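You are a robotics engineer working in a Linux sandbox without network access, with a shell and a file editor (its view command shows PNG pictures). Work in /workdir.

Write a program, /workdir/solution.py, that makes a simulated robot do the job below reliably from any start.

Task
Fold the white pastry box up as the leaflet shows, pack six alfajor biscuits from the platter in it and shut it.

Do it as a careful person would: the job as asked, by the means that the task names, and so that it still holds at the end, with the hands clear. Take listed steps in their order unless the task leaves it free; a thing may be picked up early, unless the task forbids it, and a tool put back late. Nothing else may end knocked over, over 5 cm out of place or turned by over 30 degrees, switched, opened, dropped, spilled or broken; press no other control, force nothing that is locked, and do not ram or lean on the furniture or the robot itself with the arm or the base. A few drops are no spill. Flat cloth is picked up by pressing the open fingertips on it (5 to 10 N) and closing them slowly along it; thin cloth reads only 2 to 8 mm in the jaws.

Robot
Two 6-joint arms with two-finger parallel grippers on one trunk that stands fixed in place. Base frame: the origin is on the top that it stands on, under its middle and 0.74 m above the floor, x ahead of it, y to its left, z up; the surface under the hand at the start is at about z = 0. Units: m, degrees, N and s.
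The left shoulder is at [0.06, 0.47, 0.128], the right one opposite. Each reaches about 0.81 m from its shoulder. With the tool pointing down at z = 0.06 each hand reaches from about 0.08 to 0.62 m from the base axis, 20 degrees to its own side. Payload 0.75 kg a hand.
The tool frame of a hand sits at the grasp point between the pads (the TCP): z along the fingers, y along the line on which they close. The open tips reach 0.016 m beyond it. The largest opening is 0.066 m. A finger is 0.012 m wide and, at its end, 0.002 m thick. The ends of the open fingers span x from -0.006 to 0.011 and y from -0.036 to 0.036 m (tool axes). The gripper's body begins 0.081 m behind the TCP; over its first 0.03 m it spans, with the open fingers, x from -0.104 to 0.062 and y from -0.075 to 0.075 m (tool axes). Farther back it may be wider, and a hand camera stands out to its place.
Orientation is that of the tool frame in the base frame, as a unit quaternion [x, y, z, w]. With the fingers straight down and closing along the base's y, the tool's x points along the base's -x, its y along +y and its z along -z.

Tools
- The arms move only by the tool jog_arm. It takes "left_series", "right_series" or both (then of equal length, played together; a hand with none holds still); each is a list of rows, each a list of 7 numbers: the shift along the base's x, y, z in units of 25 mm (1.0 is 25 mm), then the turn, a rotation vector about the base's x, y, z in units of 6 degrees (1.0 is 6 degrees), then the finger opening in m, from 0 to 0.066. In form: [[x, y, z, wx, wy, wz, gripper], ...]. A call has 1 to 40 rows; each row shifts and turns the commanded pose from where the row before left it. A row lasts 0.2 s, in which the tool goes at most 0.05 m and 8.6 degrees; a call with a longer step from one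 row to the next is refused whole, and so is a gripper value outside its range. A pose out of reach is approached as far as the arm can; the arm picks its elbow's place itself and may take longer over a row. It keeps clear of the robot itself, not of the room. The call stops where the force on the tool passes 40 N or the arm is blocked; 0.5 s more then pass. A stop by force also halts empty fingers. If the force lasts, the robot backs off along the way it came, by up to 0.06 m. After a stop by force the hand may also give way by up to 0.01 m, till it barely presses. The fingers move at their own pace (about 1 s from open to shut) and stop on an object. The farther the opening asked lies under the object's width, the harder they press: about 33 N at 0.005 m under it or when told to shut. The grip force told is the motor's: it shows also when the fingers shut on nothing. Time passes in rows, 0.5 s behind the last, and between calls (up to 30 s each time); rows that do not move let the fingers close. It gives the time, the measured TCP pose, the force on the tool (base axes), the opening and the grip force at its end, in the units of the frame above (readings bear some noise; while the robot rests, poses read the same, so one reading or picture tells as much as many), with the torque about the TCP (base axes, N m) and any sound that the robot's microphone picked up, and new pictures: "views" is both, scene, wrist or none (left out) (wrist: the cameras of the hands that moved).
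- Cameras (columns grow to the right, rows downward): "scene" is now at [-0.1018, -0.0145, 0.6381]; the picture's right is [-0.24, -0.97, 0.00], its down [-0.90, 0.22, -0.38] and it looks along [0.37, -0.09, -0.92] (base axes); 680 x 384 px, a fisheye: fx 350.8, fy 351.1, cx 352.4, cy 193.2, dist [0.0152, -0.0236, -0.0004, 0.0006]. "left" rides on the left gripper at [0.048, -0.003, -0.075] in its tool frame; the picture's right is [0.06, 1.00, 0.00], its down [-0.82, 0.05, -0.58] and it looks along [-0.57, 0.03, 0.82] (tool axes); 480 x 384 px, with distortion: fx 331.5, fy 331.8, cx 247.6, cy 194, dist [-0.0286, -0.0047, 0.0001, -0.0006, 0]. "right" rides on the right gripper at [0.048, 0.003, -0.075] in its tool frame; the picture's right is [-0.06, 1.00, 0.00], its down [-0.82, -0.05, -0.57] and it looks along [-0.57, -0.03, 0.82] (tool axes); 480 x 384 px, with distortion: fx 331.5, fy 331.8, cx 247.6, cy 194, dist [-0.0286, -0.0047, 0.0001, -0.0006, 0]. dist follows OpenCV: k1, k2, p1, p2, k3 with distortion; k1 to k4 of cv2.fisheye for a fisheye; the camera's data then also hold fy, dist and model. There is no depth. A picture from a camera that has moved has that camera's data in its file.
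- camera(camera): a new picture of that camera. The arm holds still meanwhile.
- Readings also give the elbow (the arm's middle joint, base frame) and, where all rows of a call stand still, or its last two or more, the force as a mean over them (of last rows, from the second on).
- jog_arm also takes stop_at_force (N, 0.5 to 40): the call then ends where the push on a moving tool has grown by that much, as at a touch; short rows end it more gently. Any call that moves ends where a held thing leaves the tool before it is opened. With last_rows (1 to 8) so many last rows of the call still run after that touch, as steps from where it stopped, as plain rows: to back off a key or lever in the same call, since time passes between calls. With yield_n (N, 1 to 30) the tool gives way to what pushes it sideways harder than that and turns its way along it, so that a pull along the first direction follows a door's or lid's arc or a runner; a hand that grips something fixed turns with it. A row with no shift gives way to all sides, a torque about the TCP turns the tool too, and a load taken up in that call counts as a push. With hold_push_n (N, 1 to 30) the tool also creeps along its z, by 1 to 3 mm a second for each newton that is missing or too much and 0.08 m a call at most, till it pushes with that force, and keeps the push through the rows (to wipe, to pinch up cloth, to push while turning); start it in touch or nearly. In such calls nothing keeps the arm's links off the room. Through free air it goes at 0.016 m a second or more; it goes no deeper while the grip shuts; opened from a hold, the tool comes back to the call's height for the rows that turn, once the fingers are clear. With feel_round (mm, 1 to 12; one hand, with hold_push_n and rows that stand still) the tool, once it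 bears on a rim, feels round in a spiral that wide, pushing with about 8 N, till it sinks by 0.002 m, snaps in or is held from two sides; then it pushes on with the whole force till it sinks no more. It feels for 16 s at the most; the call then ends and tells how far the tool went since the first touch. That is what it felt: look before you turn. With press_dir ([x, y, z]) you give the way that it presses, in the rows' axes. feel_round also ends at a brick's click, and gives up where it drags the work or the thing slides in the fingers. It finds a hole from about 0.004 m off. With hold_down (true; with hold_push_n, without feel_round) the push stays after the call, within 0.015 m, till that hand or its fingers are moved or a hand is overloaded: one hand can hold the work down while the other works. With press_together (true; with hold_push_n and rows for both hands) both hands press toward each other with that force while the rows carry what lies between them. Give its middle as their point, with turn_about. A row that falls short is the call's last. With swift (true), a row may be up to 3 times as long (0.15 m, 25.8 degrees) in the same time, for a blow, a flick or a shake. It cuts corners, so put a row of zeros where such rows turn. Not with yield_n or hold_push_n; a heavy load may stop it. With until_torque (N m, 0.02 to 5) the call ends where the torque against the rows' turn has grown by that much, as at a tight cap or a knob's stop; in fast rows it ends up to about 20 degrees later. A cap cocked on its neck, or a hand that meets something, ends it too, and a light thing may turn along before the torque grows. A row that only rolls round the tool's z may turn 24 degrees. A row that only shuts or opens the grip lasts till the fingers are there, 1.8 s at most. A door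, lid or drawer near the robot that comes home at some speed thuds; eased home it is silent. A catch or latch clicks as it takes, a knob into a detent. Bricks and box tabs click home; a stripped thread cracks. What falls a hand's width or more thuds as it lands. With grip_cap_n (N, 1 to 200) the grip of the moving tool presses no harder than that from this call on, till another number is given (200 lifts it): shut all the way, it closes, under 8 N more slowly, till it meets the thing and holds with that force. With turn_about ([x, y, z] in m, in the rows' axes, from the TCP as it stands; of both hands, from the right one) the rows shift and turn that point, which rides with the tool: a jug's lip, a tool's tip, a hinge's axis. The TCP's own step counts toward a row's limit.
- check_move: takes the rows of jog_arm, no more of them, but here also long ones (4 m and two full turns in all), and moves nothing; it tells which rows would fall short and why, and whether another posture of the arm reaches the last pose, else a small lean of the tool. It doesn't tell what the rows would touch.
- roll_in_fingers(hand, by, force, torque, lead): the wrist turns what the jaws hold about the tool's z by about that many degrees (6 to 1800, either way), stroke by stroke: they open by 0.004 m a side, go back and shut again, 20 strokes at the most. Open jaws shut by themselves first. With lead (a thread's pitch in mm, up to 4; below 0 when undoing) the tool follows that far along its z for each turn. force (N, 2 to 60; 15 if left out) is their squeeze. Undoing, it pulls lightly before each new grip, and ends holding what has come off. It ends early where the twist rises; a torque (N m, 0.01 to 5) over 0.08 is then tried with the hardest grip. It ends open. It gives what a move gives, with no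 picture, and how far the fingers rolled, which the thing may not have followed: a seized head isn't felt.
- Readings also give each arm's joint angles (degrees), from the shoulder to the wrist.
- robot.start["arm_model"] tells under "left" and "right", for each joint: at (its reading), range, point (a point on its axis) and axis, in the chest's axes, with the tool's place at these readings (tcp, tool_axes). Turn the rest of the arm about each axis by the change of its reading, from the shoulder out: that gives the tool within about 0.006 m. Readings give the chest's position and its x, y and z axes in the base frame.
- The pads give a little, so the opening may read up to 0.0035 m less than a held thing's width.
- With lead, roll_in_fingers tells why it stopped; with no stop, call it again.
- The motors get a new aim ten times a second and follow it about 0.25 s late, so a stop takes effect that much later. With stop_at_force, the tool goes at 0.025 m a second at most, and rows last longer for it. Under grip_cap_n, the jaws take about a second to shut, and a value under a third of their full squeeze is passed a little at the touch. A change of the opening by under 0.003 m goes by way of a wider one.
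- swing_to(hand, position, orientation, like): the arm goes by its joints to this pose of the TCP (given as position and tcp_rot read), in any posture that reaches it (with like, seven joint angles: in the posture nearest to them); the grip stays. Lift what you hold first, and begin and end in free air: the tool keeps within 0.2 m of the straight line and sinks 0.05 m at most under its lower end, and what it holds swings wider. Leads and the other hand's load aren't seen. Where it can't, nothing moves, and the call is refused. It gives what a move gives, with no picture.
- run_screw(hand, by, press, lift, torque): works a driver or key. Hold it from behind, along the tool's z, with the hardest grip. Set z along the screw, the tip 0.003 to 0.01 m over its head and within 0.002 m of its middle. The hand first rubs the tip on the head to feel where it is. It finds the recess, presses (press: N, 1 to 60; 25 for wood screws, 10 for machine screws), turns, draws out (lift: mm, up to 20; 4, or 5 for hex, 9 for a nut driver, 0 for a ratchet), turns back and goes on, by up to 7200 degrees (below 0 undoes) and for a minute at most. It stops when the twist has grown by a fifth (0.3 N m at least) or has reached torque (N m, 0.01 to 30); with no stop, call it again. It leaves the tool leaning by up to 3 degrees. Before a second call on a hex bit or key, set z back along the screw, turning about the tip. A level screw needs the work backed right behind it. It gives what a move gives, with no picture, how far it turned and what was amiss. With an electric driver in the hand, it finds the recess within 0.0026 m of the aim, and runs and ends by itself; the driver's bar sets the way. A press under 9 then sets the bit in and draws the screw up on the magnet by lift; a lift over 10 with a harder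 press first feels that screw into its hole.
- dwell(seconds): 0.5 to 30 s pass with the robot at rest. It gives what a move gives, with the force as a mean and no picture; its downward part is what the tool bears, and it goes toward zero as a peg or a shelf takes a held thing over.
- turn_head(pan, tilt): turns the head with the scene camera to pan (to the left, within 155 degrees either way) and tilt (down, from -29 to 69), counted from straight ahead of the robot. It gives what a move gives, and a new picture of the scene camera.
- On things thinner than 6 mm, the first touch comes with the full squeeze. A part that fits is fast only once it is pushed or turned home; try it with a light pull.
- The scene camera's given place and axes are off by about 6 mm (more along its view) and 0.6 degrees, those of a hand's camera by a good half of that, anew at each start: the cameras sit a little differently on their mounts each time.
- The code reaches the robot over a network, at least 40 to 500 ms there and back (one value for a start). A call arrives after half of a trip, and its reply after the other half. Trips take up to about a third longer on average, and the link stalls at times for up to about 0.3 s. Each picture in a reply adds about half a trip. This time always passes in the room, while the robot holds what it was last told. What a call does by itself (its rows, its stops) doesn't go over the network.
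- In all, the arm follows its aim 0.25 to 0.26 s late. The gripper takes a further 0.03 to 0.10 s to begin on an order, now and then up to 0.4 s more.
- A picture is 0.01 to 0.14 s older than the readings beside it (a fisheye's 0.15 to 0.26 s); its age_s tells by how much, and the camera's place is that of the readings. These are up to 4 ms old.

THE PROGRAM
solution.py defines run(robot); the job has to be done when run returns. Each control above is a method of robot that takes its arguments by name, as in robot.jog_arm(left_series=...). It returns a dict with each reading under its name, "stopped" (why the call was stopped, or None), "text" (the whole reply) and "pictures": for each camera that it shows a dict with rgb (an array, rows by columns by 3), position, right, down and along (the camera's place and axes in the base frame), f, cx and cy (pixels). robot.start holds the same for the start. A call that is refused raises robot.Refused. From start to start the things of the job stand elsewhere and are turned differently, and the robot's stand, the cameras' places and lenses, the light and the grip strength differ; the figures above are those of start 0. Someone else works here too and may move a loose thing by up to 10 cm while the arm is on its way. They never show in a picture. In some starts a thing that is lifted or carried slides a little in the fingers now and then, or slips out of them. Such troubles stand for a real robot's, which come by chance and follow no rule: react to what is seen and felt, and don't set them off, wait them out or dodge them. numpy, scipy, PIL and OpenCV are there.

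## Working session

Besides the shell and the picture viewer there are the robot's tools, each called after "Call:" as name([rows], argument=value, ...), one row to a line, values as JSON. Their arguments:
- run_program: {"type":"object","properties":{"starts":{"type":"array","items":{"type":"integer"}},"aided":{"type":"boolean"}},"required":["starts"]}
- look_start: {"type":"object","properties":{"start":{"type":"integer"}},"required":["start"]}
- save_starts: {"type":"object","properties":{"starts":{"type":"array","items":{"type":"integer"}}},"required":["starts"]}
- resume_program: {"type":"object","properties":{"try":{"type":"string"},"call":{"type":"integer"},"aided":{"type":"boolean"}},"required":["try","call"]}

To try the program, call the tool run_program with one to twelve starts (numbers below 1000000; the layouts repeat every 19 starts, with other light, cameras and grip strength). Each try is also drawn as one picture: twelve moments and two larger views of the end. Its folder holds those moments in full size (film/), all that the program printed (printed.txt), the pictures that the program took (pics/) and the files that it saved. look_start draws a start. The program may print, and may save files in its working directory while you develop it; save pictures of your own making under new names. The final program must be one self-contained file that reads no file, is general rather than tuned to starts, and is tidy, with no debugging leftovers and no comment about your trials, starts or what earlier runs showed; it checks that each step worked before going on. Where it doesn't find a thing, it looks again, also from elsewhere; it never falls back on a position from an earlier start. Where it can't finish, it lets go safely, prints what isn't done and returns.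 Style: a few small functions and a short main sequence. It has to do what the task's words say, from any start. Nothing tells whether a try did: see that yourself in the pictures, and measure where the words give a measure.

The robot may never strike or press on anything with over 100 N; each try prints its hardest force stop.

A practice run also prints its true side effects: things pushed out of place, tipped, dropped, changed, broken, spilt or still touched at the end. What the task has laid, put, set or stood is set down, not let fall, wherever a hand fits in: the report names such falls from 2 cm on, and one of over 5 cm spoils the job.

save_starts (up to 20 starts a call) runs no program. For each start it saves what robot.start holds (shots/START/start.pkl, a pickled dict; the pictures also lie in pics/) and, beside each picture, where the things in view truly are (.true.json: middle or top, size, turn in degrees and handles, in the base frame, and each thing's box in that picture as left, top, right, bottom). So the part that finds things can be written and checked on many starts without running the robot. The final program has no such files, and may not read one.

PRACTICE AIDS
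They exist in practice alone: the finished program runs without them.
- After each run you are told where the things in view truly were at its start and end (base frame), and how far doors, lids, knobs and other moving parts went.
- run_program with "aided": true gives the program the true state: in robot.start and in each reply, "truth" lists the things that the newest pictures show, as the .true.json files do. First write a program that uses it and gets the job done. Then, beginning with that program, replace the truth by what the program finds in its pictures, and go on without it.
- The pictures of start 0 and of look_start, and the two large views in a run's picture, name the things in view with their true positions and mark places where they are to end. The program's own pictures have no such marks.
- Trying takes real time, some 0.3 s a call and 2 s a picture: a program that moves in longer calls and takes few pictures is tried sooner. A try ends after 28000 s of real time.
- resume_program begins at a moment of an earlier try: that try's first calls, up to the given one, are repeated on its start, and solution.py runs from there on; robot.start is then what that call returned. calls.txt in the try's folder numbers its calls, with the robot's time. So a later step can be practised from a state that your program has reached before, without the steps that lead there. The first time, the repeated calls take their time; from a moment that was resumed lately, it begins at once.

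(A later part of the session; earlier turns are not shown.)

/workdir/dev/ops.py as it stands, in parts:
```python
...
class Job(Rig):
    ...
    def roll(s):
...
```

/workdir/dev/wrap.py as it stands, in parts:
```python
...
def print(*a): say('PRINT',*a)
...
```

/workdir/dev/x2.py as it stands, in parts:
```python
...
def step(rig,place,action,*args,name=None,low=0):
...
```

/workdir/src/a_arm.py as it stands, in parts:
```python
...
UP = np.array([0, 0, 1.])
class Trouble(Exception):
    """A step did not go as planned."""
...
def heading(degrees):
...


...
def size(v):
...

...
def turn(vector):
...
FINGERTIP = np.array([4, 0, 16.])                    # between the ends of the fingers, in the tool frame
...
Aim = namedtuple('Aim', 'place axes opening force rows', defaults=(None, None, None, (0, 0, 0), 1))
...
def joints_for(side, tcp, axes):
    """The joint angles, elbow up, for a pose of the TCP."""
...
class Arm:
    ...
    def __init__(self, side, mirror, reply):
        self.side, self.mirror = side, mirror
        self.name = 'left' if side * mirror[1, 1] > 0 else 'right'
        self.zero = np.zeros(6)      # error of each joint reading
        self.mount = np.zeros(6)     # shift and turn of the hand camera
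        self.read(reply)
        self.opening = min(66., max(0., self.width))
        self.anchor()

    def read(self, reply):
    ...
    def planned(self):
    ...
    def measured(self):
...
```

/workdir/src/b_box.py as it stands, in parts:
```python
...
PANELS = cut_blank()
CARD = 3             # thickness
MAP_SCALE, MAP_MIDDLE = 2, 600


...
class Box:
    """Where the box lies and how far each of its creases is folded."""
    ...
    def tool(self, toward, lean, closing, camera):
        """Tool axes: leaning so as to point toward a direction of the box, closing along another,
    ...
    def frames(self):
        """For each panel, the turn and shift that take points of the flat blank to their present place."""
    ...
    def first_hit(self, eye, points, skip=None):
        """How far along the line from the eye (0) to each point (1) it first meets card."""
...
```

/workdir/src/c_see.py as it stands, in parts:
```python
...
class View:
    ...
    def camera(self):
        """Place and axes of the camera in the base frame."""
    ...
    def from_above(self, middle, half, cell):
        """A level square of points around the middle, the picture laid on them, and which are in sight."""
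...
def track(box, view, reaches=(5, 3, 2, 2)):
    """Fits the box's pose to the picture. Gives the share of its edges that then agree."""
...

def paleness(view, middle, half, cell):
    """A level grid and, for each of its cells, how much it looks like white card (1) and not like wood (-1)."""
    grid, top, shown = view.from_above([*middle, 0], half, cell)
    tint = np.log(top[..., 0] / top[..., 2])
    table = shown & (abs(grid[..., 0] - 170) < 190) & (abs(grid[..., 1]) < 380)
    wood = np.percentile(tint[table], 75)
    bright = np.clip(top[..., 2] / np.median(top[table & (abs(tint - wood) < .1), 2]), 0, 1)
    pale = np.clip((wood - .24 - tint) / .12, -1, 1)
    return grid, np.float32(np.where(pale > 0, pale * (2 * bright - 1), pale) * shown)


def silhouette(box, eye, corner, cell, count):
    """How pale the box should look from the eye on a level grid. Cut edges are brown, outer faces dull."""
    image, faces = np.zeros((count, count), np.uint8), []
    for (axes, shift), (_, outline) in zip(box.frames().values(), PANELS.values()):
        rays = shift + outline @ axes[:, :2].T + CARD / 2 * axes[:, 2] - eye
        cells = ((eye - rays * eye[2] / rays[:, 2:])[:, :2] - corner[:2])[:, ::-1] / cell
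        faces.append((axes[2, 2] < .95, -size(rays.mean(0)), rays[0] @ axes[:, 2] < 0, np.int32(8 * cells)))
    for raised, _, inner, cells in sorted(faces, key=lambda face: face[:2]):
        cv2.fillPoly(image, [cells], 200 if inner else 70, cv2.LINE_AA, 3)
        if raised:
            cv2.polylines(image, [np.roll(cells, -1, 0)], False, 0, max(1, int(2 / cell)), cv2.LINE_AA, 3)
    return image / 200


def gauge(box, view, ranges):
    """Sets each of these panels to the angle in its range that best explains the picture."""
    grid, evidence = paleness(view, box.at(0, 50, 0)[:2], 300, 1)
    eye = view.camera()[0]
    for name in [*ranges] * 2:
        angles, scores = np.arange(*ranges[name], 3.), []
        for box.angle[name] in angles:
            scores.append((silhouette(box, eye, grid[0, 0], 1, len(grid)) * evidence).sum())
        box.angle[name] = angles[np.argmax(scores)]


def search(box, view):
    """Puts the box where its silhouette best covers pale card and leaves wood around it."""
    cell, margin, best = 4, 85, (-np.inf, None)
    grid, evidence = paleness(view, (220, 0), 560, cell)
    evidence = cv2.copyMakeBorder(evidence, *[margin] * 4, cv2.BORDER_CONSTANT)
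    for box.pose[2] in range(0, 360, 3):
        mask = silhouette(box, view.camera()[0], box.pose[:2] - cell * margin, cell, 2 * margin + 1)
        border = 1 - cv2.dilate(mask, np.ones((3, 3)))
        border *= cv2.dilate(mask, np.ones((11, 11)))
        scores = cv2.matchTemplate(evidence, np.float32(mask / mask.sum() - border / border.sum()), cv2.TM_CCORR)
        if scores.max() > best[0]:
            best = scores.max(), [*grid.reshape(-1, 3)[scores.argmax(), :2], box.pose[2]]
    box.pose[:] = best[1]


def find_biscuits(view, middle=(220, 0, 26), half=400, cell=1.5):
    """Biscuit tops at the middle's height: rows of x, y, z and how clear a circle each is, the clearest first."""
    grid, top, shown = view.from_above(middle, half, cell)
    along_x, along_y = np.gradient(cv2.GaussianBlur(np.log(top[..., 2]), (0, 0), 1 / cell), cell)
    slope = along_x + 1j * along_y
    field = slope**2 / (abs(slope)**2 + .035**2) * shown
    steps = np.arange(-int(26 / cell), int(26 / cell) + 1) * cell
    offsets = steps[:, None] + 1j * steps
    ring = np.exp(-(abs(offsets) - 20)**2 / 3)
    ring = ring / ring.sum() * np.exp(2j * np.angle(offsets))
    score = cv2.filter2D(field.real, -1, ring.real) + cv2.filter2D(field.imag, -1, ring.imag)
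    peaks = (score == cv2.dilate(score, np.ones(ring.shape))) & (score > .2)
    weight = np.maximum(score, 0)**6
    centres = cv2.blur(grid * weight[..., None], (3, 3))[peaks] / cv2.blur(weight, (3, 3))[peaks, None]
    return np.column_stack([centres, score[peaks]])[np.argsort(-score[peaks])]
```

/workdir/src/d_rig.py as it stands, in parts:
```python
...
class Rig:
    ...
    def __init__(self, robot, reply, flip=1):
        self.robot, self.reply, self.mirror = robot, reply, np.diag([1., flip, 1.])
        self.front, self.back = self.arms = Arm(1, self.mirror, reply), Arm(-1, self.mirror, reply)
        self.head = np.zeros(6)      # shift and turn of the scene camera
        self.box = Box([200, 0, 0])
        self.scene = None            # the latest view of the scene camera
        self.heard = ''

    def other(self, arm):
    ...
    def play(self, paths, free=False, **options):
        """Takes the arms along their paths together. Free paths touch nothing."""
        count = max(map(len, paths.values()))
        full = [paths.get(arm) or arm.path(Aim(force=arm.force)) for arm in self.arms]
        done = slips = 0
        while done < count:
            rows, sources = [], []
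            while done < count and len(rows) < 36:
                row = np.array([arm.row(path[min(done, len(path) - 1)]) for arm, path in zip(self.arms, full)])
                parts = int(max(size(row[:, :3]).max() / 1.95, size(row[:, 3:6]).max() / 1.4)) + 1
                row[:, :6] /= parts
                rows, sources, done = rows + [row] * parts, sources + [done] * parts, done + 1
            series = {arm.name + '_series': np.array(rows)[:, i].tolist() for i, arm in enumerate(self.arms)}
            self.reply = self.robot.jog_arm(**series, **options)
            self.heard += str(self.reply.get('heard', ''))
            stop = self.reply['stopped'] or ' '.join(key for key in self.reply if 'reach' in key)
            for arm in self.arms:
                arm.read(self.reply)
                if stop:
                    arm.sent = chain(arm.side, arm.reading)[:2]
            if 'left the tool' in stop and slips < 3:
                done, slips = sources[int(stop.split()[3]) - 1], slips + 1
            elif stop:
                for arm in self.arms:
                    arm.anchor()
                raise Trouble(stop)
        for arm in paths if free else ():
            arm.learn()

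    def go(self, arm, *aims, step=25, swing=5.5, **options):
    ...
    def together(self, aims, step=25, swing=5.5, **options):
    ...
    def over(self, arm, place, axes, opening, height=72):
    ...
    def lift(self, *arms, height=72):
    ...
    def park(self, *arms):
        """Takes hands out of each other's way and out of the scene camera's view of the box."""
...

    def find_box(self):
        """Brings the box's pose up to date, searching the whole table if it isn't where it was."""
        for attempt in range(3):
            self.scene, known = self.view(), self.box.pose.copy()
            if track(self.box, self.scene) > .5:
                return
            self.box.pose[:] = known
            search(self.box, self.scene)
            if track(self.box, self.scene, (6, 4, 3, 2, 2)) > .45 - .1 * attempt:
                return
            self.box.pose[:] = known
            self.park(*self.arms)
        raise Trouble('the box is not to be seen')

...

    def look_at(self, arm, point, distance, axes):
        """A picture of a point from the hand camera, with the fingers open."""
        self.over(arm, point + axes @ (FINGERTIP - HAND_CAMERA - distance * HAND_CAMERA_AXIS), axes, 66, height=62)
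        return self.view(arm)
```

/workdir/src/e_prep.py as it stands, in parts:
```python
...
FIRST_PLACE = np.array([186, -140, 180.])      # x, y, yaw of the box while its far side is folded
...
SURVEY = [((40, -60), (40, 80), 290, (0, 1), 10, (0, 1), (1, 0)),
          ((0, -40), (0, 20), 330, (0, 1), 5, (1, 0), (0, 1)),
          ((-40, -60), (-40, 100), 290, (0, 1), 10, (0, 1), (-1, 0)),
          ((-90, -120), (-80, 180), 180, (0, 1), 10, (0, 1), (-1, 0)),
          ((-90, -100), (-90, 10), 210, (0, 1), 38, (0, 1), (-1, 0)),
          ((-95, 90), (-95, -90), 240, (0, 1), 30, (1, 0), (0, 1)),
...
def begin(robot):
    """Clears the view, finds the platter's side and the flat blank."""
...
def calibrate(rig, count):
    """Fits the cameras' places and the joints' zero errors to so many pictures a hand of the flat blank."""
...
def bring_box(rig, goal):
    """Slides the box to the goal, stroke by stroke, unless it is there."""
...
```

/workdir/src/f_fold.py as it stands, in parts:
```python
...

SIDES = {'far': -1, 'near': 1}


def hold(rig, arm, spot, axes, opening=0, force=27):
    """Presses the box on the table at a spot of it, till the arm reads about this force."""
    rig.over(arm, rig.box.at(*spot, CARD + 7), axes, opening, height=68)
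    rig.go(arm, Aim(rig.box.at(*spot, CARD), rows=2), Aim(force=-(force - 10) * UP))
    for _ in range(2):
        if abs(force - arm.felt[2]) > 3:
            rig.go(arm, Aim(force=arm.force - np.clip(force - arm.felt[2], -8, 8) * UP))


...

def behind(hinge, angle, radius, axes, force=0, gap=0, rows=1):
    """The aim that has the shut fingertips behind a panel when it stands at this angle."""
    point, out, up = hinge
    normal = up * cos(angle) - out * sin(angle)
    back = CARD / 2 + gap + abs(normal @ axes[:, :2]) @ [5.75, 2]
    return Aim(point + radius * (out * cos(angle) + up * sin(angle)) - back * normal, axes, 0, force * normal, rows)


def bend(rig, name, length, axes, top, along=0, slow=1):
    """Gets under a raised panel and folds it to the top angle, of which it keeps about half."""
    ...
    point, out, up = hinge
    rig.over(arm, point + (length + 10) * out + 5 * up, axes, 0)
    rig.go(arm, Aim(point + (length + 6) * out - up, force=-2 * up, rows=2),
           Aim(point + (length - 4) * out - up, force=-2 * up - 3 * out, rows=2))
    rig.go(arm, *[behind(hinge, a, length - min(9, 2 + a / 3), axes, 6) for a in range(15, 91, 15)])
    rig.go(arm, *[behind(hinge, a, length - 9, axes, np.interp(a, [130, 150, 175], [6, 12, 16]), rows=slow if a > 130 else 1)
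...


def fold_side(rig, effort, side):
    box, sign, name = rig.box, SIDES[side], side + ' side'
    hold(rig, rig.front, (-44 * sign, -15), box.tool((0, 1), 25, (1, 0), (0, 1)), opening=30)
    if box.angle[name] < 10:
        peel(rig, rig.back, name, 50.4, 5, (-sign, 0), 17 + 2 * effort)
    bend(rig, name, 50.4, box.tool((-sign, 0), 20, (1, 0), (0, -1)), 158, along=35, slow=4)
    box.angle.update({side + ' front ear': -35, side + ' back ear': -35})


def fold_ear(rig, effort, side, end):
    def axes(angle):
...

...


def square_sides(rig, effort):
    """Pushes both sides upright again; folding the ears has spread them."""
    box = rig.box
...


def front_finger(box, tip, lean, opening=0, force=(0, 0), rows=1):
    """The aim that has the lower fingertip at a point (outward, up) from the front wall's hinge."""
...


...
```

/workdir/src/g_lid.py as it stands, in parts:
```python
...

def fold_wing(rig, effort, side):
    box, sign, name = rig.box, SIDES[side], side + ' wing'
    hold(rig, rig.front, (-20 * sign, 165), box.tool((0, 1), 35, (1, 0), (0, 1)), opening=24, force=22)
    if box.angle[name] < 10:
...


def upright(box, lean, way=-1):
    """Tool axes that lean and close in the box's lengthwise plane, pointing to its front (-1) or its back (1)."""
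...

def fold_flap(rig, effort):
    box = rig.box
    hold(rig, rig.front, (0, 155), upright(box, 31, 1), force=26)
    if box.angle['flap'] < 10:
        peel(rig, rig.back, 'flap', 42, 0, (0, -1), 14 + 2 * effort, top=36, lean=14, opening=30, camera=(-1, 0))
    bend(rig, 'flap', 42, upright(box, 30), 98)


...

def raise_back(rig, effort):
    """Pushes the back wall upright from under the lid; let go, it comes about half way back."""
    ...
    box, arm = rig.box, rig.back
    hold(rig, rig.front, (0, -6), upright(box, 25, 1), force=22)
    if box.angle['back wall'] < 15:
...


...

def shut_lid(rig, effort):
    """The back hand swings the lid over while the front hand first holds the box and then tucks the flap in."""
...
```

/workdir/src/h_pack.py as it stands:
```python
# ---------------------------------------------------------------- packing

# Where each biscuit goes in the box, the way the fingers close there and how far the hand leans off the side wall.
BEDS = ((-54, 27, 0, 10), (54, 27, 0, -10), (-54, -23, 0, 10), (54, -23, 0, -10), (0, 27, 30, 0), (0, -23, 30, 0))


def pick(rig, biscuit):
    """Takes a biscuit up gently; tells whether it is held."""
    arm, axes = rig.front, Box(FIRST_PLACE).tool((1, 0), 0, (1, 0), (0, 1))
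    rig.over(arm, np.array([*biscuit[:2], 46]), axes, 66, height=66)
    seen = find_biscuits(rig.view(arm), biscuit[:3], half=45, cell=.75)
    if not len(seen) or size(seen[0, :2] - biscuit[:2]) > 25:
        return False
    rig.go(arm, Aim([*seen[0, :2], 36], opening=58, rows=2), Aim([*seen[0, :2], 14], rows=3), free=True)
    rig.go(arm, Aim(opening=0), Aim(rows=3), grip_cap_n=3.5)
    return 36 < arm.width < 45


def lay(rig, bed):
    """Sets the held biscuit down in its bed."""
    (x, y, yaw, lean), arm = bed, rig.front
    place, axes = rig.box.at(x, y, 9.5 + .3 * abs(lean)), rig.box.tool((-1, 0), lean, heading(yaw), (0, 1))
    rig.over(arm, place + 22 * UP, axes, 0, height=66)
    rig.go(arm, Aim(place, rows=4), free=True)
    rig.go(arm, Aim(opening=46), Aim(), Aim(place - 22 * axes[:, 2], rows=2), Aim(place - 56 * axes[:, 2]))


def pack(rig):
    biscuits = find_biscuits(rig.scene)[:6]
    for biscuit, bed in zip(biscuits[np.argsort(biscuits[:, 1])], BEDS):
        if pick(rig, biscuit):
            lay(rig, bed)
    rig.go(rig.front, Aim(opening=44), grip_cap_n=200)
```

```bash
cd /workdir; python3 - <<'E'
import re
def sub(path, a, b, count=1):
    s=open(path).read(); assert a in s, (path,a); open(path,'w').write(s.replace(a,b,count))
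def block(path, start, end, new):
    s=open(path).read(); i=s.index(start); j=s.index(end,i) if end else len(s); open(path,'w').write(s[:i]+new+s[j:])

block('src/c_see.py','def paleness','def find_biscuits','''def silhouette(box, eye, corner, cell, count):
    """How pale the box should look from the eye on a level grid: cut edges and the table are brown."""
    def cells(points):
        rays = points - eye
        return np.int32(8 / cell * ((eye - rays * eye[2] / rays[:, 2:])[:, :2] - corner[:2])[:, ::-1])
    image = np.zeros((count, count), np.uint8)
    faces = [(False, 0, 0, np.array([box.at(sign * x, y, 2) for x, y in SLOT])) for sign in (-1, 1)]
    for (axes, shift), (_, outline) in zip(box.frames().values(), PANELS.values()):
        points = shift + outline @ axes[:, :2].T + CARD / 2 * axes[:, 2]
        lit = (points[0] - eye) @ axes[:, 2] < 0 or axes[2, 2] < -.3
        faces.append((axes[2, 2] < .95, -size(points.mean(0) - eye), 255 if lit else 90, points))
    for raised, _, shade, points in sorted(faces, key=lambda face: face[:2]):
        cv2.fillPoly(image, [cells(points)], shade, cv2.LINE_AA, 3)
        if raised:
            cv2.polylines(image, [cells(np.roll(points, -1, 0))], False, 0, 1, cv2.LINE_AA, 3)
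    return np.float32(image) / 255


def gauge(box, view, choices):
    """From each list of ways that the box may be folded, takes the one that best explains the picture."""
    def score(angles):
        box.angle.update(angles)
        return np.vdot(silhouette(box, view.camera()[0], grid[0, 0], 1, len(grid)), evidence)
    grid, top, shown = view.from_above(box.at(0, 50, 0), 270, 1)
    tint = np.log(top[..., 0] / top[..., 2])
    evidence = (cv2.GaussianBlur(tint, (0, 0), 5) - tint) * shown
    for ways in choices:
        box.angle.update(max(ways, key=score))


def search(box, view):
    """Puts the box where its silhouette best covers pale card and leaves wood around it."""
    cell, margin, best = 4, 85, (-np.inf, None)
    grid, top, shown = view.from_above([220, 0, 0], 560, cell)
    tint = np.log(top[..., 0] / top[..., 2])
    table = shown & (abs(grid[..., 0] - 170) < 190) & (abs(grid[..., 1]) < 380)
    wood = np.percentile(tint[table], 75)
    bright = np.clip(top[..., 2] / np.median(top[table & (abs(tint - wood) < .1), 2]), 0, 1)
    pale = np.clip((wood - .24 - tint) / .12, -1, 1)
    evidence = np.float32(np.where(pale > 0, pale * (2 * bright - 1), pale) * shown)
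    evidence = cv2.copyMakeBorder(evidence, *[margin] * 4, cv2.BORDER_CONSTANT)
    for box.pose[2] in range(0, 360, 3):
        mask = np.float32(silhouette(box, view.camera()[0], box.pose[:2] - cell * margin, cell, 2 * margin + 1) > .6)
        border = cv2.dilate(mask, np.ones((9, 9))) - mask
        scores = cv2.matchTemplate(evidence, mask / mask.sum() - border / border.sum(), cv2.TM_CCORR)
        if scores.max() > best[0]:
            best = scores.max(), [*grid.reshape(-1, 3)[scores.argmax(), :2], box.pose[2]]
    box.pose[:] = best[1]


''')
sub('src/b_box.py',"CARD = 3             # thickness\n","CARD = 3             # thickness\nSLOT = (32, -57.3), (66, -57.3), (66, -61.7), (32, -61.7)\n")
sub('src/a_arm.py',"        self.read(reply)\n        self.opening =","        self.table = 1.5             # height at which the fingertips last met the table\n        self.read(reply)\n        self.opening =")

sub('src/d_rig.py',"        self.heard = ''\n","        self.clicks = 0              # heard so far\n        self.effort = 0              # how much harder than at first the present step is tried\n")
sub('src/d_rig.py',"            self.heard += str(self.reply.get('heard', ''))\n","            self.clicks += str(self.reply.get('heard')).count('click')\n")
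sub('src/d_rig.py',"        done = slips = 0\n","        for arm in paths:\n            for aim in paths[arm]:\n                joints_for(arm.side, aim.place - aim.axes @ FINGERTIP, aim.axes)\n        done = slips = 0\n")
sub('src/d_rig.py',"len(rows) < 36","len(rows) < 32")
block('src/d_rig.py','    def find_box','    def look_at','''    def find_box(self, *choices):
        """Brings the box's pose up to date, searching the whole table if it isn't where it was, and gauges it."""
        box, pose, angles = self.box, self.box.pose.copy(), dict(self.box.angle)
        for attempt in range(3):
            self.scene = self.view()
            for lost in (False, True):
                if lost:
                    search(box, self.scene)
                share = track(box, self.scene, (6, 4, 3, 2, 2))
                for _ in range(2 if choices else 0):
                    gauge(box, self.scene, choices)
                    share = track(box, self.scene, (4, 3, 2, 2))
                if share > .48 - .05 * lost - .07 * attempt:
                    return
                box.pose[:], box.angle = pose, dict(angles)
            self.park(*self.arms)
        raise Trouble('the box is not to be seen')

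    def let_go(self):
        """Opens hands that grip something and draws them back the way the fingers point."""
        self.together({arm: [Aim(opening=min(66, arm.width + 30 * (arm.width > arm.opening + 1)), rows=4),
                             Aim(arm.planned()[0] - 55 * arm.planned()[1][:, 2])] for arm in self.arms}, step=15)

    def attempt(self, action, *arguments, choices=()):
        """Does an action as far as it goes, takes both hands away and looks at the box. Tells if it ran to its end."""
        finished = False
        for count in range(4):
            try:
                if count:
                    self.let_go()
                else:
                    action(self, *arguments)
                    finished = True
                self.lift(*self.arms)
                self.park(*self.arms)
                break
            except Trouble as trouble:
                print(f'{action.__name__}: {trouble}')
        self.find_box(*choices)
        return finished

''')

block('src/f_fold.py','def hold','def behind','''def hold(rig, arm, spot, axes, opening=0, force=26):
    """Presses the box on the table at a spot of it, till the arm reads about this force."""
    rig.over(arm, rig.box.at(*spot, CARD + 7), axes, opening, height=68)
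    rig.go(arm, Aim(rig.box.at(*spot, CARD), rows=2), Aim(force=-(force - 11) * UP))
    for _ in range(2):
        if abs(force - arm.felt[2]) > 3:
            rig.go(arm, Aim(force=arm.force - np.clip(force - arm.felt[2], -8, 8) * UP))


def peel(rig, name, length, along, inward, push=17, top=32, opening=66, camera=(0, -1)):
    """Pushes on the edge of a flat panel with one fingertip and raises it till it stays a little off the table."""
    def at(angle, gap=0, push=0, lift=0, rows=1):
        fold = turn(np.radians(angle) * np.cross(out, up))
        return Aim(hinge + fold @ ((length + gap) * out) + (arm.table - CARD / 2) * up + opening / 2 * across,
                   axes, opening, fold @ (lift * up - push * out), rows)
    arm, holder, held, push = rig.back, rig.front, rig.front.force, push + 2 * rig.effort
    hinge, out, up = rig.box.hinge(name, along)
    axes = rig.box.tool(inward, 12, inward, camera)
    across, arm.table = -axes[:, 1] * np.sign(axes[:, 1] @ out), 0
    rig.over(arm, at(0, gap=7).place + 7 * up, axes, opening)
    rig.go(arm, at(0, gap=6.5, lift=-4, rows=3))
    arm.table = np.clip(arm.measured()[0][2] - arm.planned()[0][2], -2, 4)
    rig.together({arm: [at(0, push=push, lift=-3 - rig.effort, rows=5)],
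                  holder: [Aim(force=held + push / 2 * out, rows=5)]})
    rig.go(arm, at(0, push=push, lift=2, rows=4), *[at(a, push=push, lift=3) for a in np.arange(4, top + 1, 4)])
    rig.together({arm: [Aim(rows=4), at(top, gap=10)], holder: [Aim(force=held, rows=4)]})


''')
sub('src/f_fold.py','''    rig.over(arm, point + (length + 10) * out + 5 * up, axes, 0)
    rig.go(arm, Aim(point + (length + 6) * out - up, force=-2 * up, rows=2),
           Aim(point + (length - 4) * out - up, force=-2 * up - 3 * out, rows=2))
''','''    low = point + (arm.table + .7) * up
    rig.over(arm, low + (length + 9) * out + up, axes, 0)
    rig.go(arm, Aim(low + (length + 4) * out, rows=2), Aim(low + (length - 4) * out, force=-3 * out, rows=2))
''')
sub('src/f_fold.py','def fold_side(rig, effort, side)','def fold_side(rig, side)')
sub('src/f_fold.py',"""    if box.angle[name] < 10:
        peel(rig, rig.back, name, 50.4, 5, (-sign, 0), 17 + 2 * effort)""","""    if box.angle[name] < 22:
        peel(rig, name, 50.4, 5, (-sign, 0))""")
sub('src/f_fold.py',"side + ' front ear': -35, side + ' back ear': -35","side + ' front ear': -30, side + ' back ear': -30")
block('src/f_fold.py','def fold_ear','def square_sides','''def fold_ear(rig, side, end):
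    """Sweeps an ear round with a low fingertip, the hand leaning so that nothing else of it touches."""
    def axes(angle):
        lean = [-sign * np.interp(angle, [-40, 10, 45, 110], [0, 25, 22, 0]),
                np.interp(angle, [-40, 45], [20, 25]) if end == 'front'
                else -np.interp(angle, [-40, 45, 90, 140], [3, 22, 20, 3])]
        return box.tool(lean, size(lean), (0, 1), (-1 if end == 'front' else -sign, 0))

    def at(angle, posture, **options):
        hinge = box.hinge(name, sign * np.interp(angle, [-40, 20, 90], [3, -13, -7]))
        return behind(hinge, angle, np.interp(angle, [-40, 30], [40, 49]), axes(posture), **options)
    box, sign, name, top = rig.box, SIDES[side], f'{side} {end} ear', 168
    arm, holder = rig.arms if end == 'front' else rig.arms[::-1]
    spot, toward, lean = ((-50 * sign, 22), .4, 17) if end == 'front' else ((-44 * sign, -40), .25, 33)
    hold(rig, holder, spot, box.tool((toward * sign, holder.side), lean, (0, 1), (-sign, 0)), force=21)
    rig.over(arm, *at(-80, -80)[:3])
    rig.go(arm, *[at(a, a, force=2) for a in np.linspace(-60, 60, 9)])
    rig.go(arm, *[at(a, a, force=2) for a in np.linspace(60, top, 9)[1:]])
    rig.go(arm, *[at(a, 180, gap=3) for a in np.linspace(top, 80, 6)[1:]])
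    box.angle[name] = .547 * top - 4.4


''')
sub('src/f_fold.py','def square_sides(rig, effort)','def square_sides(rig)')
block('src/f_fold.py','def front_finger',None,'''def front_finger(box, out, up, lean, opening=0, force=(0, 0), rows=1):
    """The aim that has the upper fingertip so far out and up from the front wall's hinge."""
    hinge, *plane = box.hinge('front wall', 10)
    return Aim(hinge + ([out, up] - opening / 2 * heading(180 - lean)) @ plane,
               box.tool((0, 1), lean, (0, 1), (-1, 0)), opening, np.asarray(force) @ plane, rows)


def on_far_side(box, tilt=0, opening=0, force=0, rows=1):
    """The aim that has the fingers astride the far side, with the tray's front tipped up by so many degrees."""
    heel, tipped = box.at(0, 66.8, 0), turn(np.radians(-tilt) * box.axes[:, 0])
    return Aim(heel + tipped @ (box.at(-90, 22, 28) - heel) + tilt * UP,
               tipped @ box.tool((0, -1), 22, (1, 0), (0, 1)), opening, -force * UP, rows)


def raise_front(rig):
    """The back hand tips the tray, so that the front hand gets under the flat strip and swings it up."""
    def under(wall):
        lean = np.interp(wall, [42, 78], [45, 25])
        return front_finger(box, *103 * heading(wall) - 26 * heading(106 - lean) + [2, 0], lean)
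    box, front, back = rig.box, rig.front, rig.back
    rig.go(back, on_far_side(box, 11 + 2 * rig.effort, rows=5))
    rig.over(front, *front_finger(box, 118, 24, 45)[:3])
    rig.go(front, front_finger(box, 90, 22, 45, rows=3), under(30))
    rig.together({front: [under(wall) for wall in (33, 36, 39, 42)],
                  back: [on_far_side(box, rows=4), on_far_side(box, force=8)]})
    rig.go(front, *[under(wall) for wall in range(48, 79, 6)], front_finger(box, 2, 75, 25, 54, rows=5))


def roll_front(rig, tips):
    """Rolls the inner wall over the ears with the upper finger, then pinches its foot to the front wall."""
    box, arm = rig.box, rig.front
    rig.go(arm, *[front_finger(box, *tip, 25, 54, (-3, -1)) for tip in (*tips, (-34, 60), (-43, 53))], step=12)
    for stage in ((-45, 40, 22, 50), (-41, 27, 17, 44), (-36, 15, 11, 38), (-30, 6, 5, 32), (-20, 4, 3, 22), (-9, 4, 2, 10)):
        rig.go(arm, front_finger(box, *stage, (0, -6 - rig.effort), rows=2))
    rig.go(arm, Aim(opening=0, force=arm.force, rows=3))
    box.angle.update(FRONT_WAYS[-1 if 5 < arm.width < 13 else -2])
    rig.go(arm, Aim(rows=2), Aim(opening=50, rows=3))


def fold_front(rig):
    box, front, back = rig.box, rig.front, rig.back
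    rig.over(back, *on_far_side(box, opening=40)[:3])
    rig.go(back, on_far_side(box, rows=6))
    if box.angle['wall top'] < 20:
        raise_front(rig)
        roll_front(rig, ((-5, 74), (-10, 73), (-15, 70), (-24, 66)))
    else:
        rig.go(back, on_far_side(box, force=8))
        rig.over(front, *front_finger(box, 55, 62, 25, 54)[:3], height=90)
        roll_front(rig, ((0, 66), (-20, 64)))
    rig.lift(front)
    rig.go(back, Aim(opening=30, rows=4))


def press_front(rig):
    """Presses the front wall down till its tabs click into the floor."""
    box, arm, x = rig.box, rig.front, (0, -45, 45)[rig.effort % 3]
    rig.over(arm, box.at(x, -61, 66), box.tool((0, 1), 12, (1, 0), (0, 1)), 0)
    rig.go(arm, Aim(box.at(x, -61, 54), rows=3), Aim(force=-12 * UP, rows=3))
    rig.go(arm, Aim(force=-24 * UP, rows=3))
    rig.go(arm, Aim(rows=2), Aim(box.at(x, -64, 66)), Aim(box.at(x, -120, 76)))
''')
sub('src/f_fold.py',"SIDES = {'far': -1, 'near': 1}\n","""SIDES = {'far': -1, 'near': 1}
FRONT_WAYS = [dict(zip(('front wall', 'wall top', 'inner wall'), angles)) for angles in (
    (0, 0, 0), (15, 0, 0), (30, 2, 2), (42, 2, 2), (48, 25, 3), (50, 45, 10), (52, 55, 38), (90, 80, 99))]
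""")

p='src/g_lid.py'
sub(p,'def fold_wing(rig, effort, side)','def fold_wing(rig, side)'); sub(p,', opening=24, force=22)',', opening=24)')
sub(p,"""    if box.angle[name] < 10:
        peel(rig, rig.back, name, 41.7, 10.5, (-sign, 0), 17 + 2 * effort, top=28)""","""    if box.angle[name] < 22:
        peel(rig, name, 41.7, 10.5, (-sign, 0), top=36)""")
sub(p,'def fold_flap(rig, effort)','def fold_flap(rig)'); sub(p,'upright(box, 31, 1), force=26)','upright(box, 31, 1))')
sub(p,"""    if box.angle['flap'] < 10:
        peel(rig, rig.back, 'flap', 42, 0, (0, -1), 14 + 2 * effort, top=36, lean=14, opening=30, camera=(-1, 0))""","""    if box.angle['flap'] < 22:
        peel(rig, 'flap', 42, 0, (0, -1), push=15, top=40, opening=30, camera=(-1, 0))""")
sub(p,'def raise_back(rig, effort)','def raise_back(rig)'); sub(p,'upright(box, 25, 1), force=22)','upright(box, 25, 1))')
sub(p,'def shut_lid(rig, effort)','def shut_lid(rig)')

open('src/h_pack.py','w').write('''# ---------------------------------------------------------------- packing

# Where each biscuit goes in the box, the way the fingers close there and how far the hand leans off the side wall.
BEDS = ((-54, 27, 0, 10), (54, 27, 0, -10), (-54, -23, 0, 10), (54, -23, 0, -10), (0, 27, 30, 0), (0, -23, 30, 0))
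BISCUIT = 18         # height
PLATTER = 8          # height of its bottom


def packed(rig):
    """The places (x, y) in the box of the biscuits that the front hand's camera sees in it."""
    box = rig.box
    view = rig.look_at(rig.front, box.at(0, 0, 20), 240, box.tool((1, 0), 28, (0, 1), (-1, 0)))
    seen = find_biscuits(view, box.at(0, 0, CARD + BISCUIT), half=115, cell=1)
    places = ((seen[:, :3] - box.at(0, 0, 0)) @ box.axes)[:, :2]
    return places[(abs(places) < [74, 50]).all(1) & (seen[:, 3] > .3)][:6]


def loose_biscuits(rig, count):
    """The tops of so many biscuits outside the box, on the platter or on the table, the nearest first."""
    seen = find_biscuits(rig.scene)
    seen = seen[np.isinf(rig.box.first_hit(rig.scene.camera()[0], seen[:, :3])) & (seen[:, 3] > .35)][:count, :3]
    return seen[np.argsort(size(seen - rig.box.at(0, 0, 0)))]


def pick(rig, top):
    """Takes a biscuit up gently and gives the place where the fingertips had it."""
    arm, axes = rig.front, Box(FIRST_PLACE).tool((1, 0), 0, (1, 0), (0, 1))
    rig.over(arm, np.array([*top[:2], 46]), axes, 66, height=66)
    seen = find_biscuits(rig.view(arm), top, half=45, cell=.75)
    if not len(seen) or size(seen[0, :2] - top[:2]) > 25 or seen[0, 3] < .35:
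        raise Trouble('the biscuit is no longer where it was')
    place = seen[0, :3] - 12 * UP
    rig.go(arm, Aim(place + 22 * UP, opening=58, rows=2), Aim(place, rows=3), free=True)
    rig.go(arm, Aim(opening=0), Aim(rows=3), grip_cap_n=3.5)
    return place, axes


def check_held(arm):
    if not 35 < arm.width < 46:
        raise Trouble('the biscuit is not in the fingers')


def set_down(rig, place, axes):
    """Carries the held biscuit to where the fingertips are at this place and lets go of it."""
    arm = rig.front
    check_held(arm)
    rig.over(arm, place + 22 * UP, axes, 0, height=66)
    check_held(arm)
    rig.go(arm, Aim(place, rows=4), free=True)
    rig.go(arm, Aim(opening=46), Aim(), Aim(place - 22 * axes[:, 2], rows=2), Aim(place - 56 * axes[:, 2]))


def fill_beds(rig, inside):
    """Moves loose biscuits to the beds that are free; one that can't be laid there goes back."""
    beds = [bed for bed in BEDS if (size(inside - bed[:2]) > 38).all()]
    for top, (x, y, yaw, lean) in zip(loose_biscuits(rig, 6 - len(inside)), beds):
        origin = pick(rig, top)
        try:
            set_down(rig, rig.box.at(x, y, 9.5 + .3 * abs(lean)), rig.box.tool((-1, 0), lean, heading(yaw), (0, 1)))
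        except Trouble:
            set_down(rig, *origin)
            raise


def pack(rig):
    inside = np.zeros((0, 2))
    for _ in range(7):
        rig.attempt(fill_beds, inside)
        inside = packed(rig)
        if len(inside) == 6:
            return rig.go(rig.front, Aim(), grip_cap_n=200)
        rig.park(rig.front)
    raise Trouble(f'{len(inside)} biscuits are in the box')
''')

open('src/z_main.py','w').write('''# ---------------------------------------------------------------- the job

# Where the box is worked on (x, y, yaw), so that both hands have room.
TRAY_PLACE, WING_PLACE, LID_PLACE = np.array([[228, -140, 180.], [185, -22, 180], [235, -22, 187]])
LID_WAYS = [{'back wall': wall, 'lid': lid} for wall in range(1, 92, 4) for lid in range(1, wall + 14, 4)]


def sweep(name):
    """The ways that one panel may stand."""
    return [{name: angle} for angle in range(-45 if 'ear' in name else 0, 112, 3)]


def work(rig, place, action, arguments, least, *choices):
    """Repeats an action, with the box at this place, till a picture shows the panels at their least angles."""
    rig.effort = 0
    for _ in range(5):
        if place is not None:
            bring_box(rig, place)
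        finished = rig.attempt(action, *arguments, choices=choices or [sweep(name) for name in least])
        if all(rig.box.angle[name] >= angle for name, angle in least.items()):
            return
        rig.effort += 1 if finished else -1
    raise Trouble(f'the {" and the ".join(least)} will not stay folded')


def fold_tray(rig):
    for side, place in (('far', FIRST_PLACE), ('near', TRAY_PLACE)):
        work(rig, place, fold_side, [side], {f'{side} side': 70})
    for end in ('back', 'front'):
        for side in SIDES:
            ear = f'{side} {end} ear'
            work(rig, TRAY_PLACE, fold_ear, [side, end], {ear: 70}, sweep(f'{side} side'), sweep(ear))
    work(rig, TRAY_PLACE, square_sides, [], {'far side': 76, 'near side': 76})
    rig.clicks = 0
    work(rig, TRAY_PLACE, fold_front, [], {'inner wall': 90}, FRONT_WAYS)
    rig.box.angle.update({f'{side} {part}': 90 for side in SIDES for part in ('side', 'front ear')})
    for rig.effort in range(3):
        if rig.clicks < 2:
            rig.attempt(press_front)


def fold_lid(rig):
    for side in SIDES:
        work(rig, WING_PLACE, fold_wing, [side], {f'{side} wing': 80})
    work(rig, LID_PLACE, fold_flap, [], {'flap': 30})
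    work(rig, LID_PLACE, raise_back, [], {'back wall': 30}, LID_WAYS)


def shut(rig):
    work(rig, None, shut_lid, [], {'back wall': 80, 'lid': 80}, LID_WAYS)


def get_ready(rig):
    calibrate(rig, 3)
    bring_box(rig, FIRST_PLACE)
    calibrate(rig, len(SURVEY))


def run(robot):
    left = [get_ready, fold_tray, fold_lid, pack, shut]
    try:
        rig = begin(robot)
        while left:
            left[0](rig)
            left.pop(0)
        print('The box is folded, packed with six biscuits and shut.')
    except Trouble as trouble:
        print(f'Stopped: {trouble}. Not done: {", ".join(step.__name__.replace("_", " ") for step in left)}.')
''')
E
cat dev/fake2.py; cat dev/st.py
```

```text
"offline stand-in: follows commands, pictures replaced by belief; checks clearances"
import sys,os,pickle,importlib.util,numpy as np
os.environ['FAKE']='1'
spec=importlib.util.spec_from_file_location('sol','/workdir/solution.py'); S=importlib.util.module_from_spec(spec); spec.loader.exec_module(S)
class Fake:
    Refused=KeyError
    def __init__(s,start):
        s.start=start; s.r={k:v for k,v in start.items() if k!='pictures'}
        s.cmd={n:(np.array(start[n+'_position'])*1000,S.Rotation.from_quat(start[n+'_tcp_rot']).as_matrix()) for n in ('left','right')}
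    def jog_arm(s,**k):
        r=s.r=dict(s.r); r['stopped']=None; r['heard']=''
        for n,sd in (('left',1),('right',-1)):
            p,R=s.cmd[n]; assert len(k[n+'_series'])<=40
            for w in k[n+'_series']: p=p+25*np.array(w[:3]); R=S.turn(np.radians(w[3:6])*6)@R
            s.cmd[n]=p,R; q=S.joints_for(sd,p,R); p,R=S.chain(sd,q+S.sag_and_friction(*S.chain(sd,q))[0])[:2]; N=len(k[n+'_series'])
            p=p+S.UP*max(0,2-(p+R@S.FINGERTIP)[2])
            r[n+'_position']=p/1000; r[n+'_tcp_rot']=S.Rotation.from_matrix(R).as_quat(); r[n+'_grip_width']=w[6]
        r['time']+=.2*N+.7; return r
    def camera(s,camera): return {**s.r,'pictures':s.start['pictures']}
    def __getattr__(s,n): return lambda **k:s.r
S.Arm.learn=lambda s:None
tr,fb=S.track,S.find_biscuits; calls=[0]
def track(box,view,*a):
    calls[0]+=1
    return tr(box,view,*a) if calls[0]<3 else 1
S.track=track
if os.path.exists('/workdir/dev/fakehook.py'): exec(open('/workdir/dev/fakehook.py').read())
os.chdir('/tmp')
for st in sys.argv[1:]:
    calls[0]=0; S._TXT.clear()
    f=Fake(pickle.load(open(f'/workdir/shots/{st}/start.pkl','rb'))); S.run(f); L=S._TXT; print('== start',st,'time',round(f.r['time']),'calls',len(S._W.log))
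    for i,l in enumerate(L):
        if '!!' in l: print(l,'  <<',L[i+1].split('[')[0][:60] if i+1<len(L) else '')
"python3 dev/st.py RUN START CALL -> dev/state.py (rig state for resume_program)"
import sys; sys.path.insert(0,'/workdir/dev')
from lib import *
run,s,call=map(int,sys.argv[1:4]); L=geo.load(run,s); N=[n for n in notes(run,s) if n[1]=='view']
n=[n for n in N if n[0]>call][0][3]; after=[x for x in N if x[0]>call][1:2]
pose=lambda r,a:(np.array(r[a+'_position'])*1000,Rotation.from_quat(r[a+'_tcp_rot']).as_matrix())
cmd={a:pose(L[0][2],a) for a in('left','right')}
for nm,k,r in L[:call+1]:
    if nm!='jog_arm': continue
    for a in cmd:
        p,R=cmd[a]
        for w in k[a+'_series']: p=p+25*np.array(w[:3]); R=turn(np.radians(w[3:6])*6)@R
        cmd[a]=pose(r,a) if r['stopped'] or any('reach' in key for key in r) else (p,R)
T={}
for x in N:
    if x[0]<=call+1: T=x[3]['truth']
S=dict(flip=n['flip'],pose=n['pose'].tolist(),angle={k:float(v) for k,v in (after[0][3] if after else n)['angle'].items()},head=n['head'].tolist(),zero=[z.tolist() for z in n['zero']],mount=[z.tolist() for z in n['mount']],cmd={a:(p.tolist(),R.tolist()) for a,(p,R) in cmd.items()},truth={k:v for k,v in T.items() if k!='pose'})
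S['angle']={k:float(T.get(k,v)) if abs(v)>0 else 0. for k,v in n['angle'].items()}
open('/workdir/dev/state.py','w').write('''

STATE=%r
def restored(robot):
    S=STATE; rig=Rig(robot,robot.start,S['flip']); rig.box.pose[:]=S['pose']; rig.box.angle.update(S['angle']); rig.head[:]=S['head']
    for a,z,m in zip(rig.arms,S['zero'],S['mount']):
        a.zero[:]=z; a.mount[:]=m; a.anchor(); p,R=map(np.array,S['cmd'][a.name]); a.sent=rig.mirror@p,rig.mirror@R@rig.mirror
        sag,fr=sag_and_friction(*chain(a.side,a.joints)); a.trail=np.clip(a.reading-sag-joints_for(a.side,*a.sent),-fr,fr)
    _truth.__defaults__[0].update(S['truth']); rig.find_box(); return rig
'''%S)
print(L[call][0],{k:round(v) for k,v in S['angle'].items() if v},[ (cmd[a][0]-pose(L[call][2],a)[0]).round(1) for a in cmd])
```

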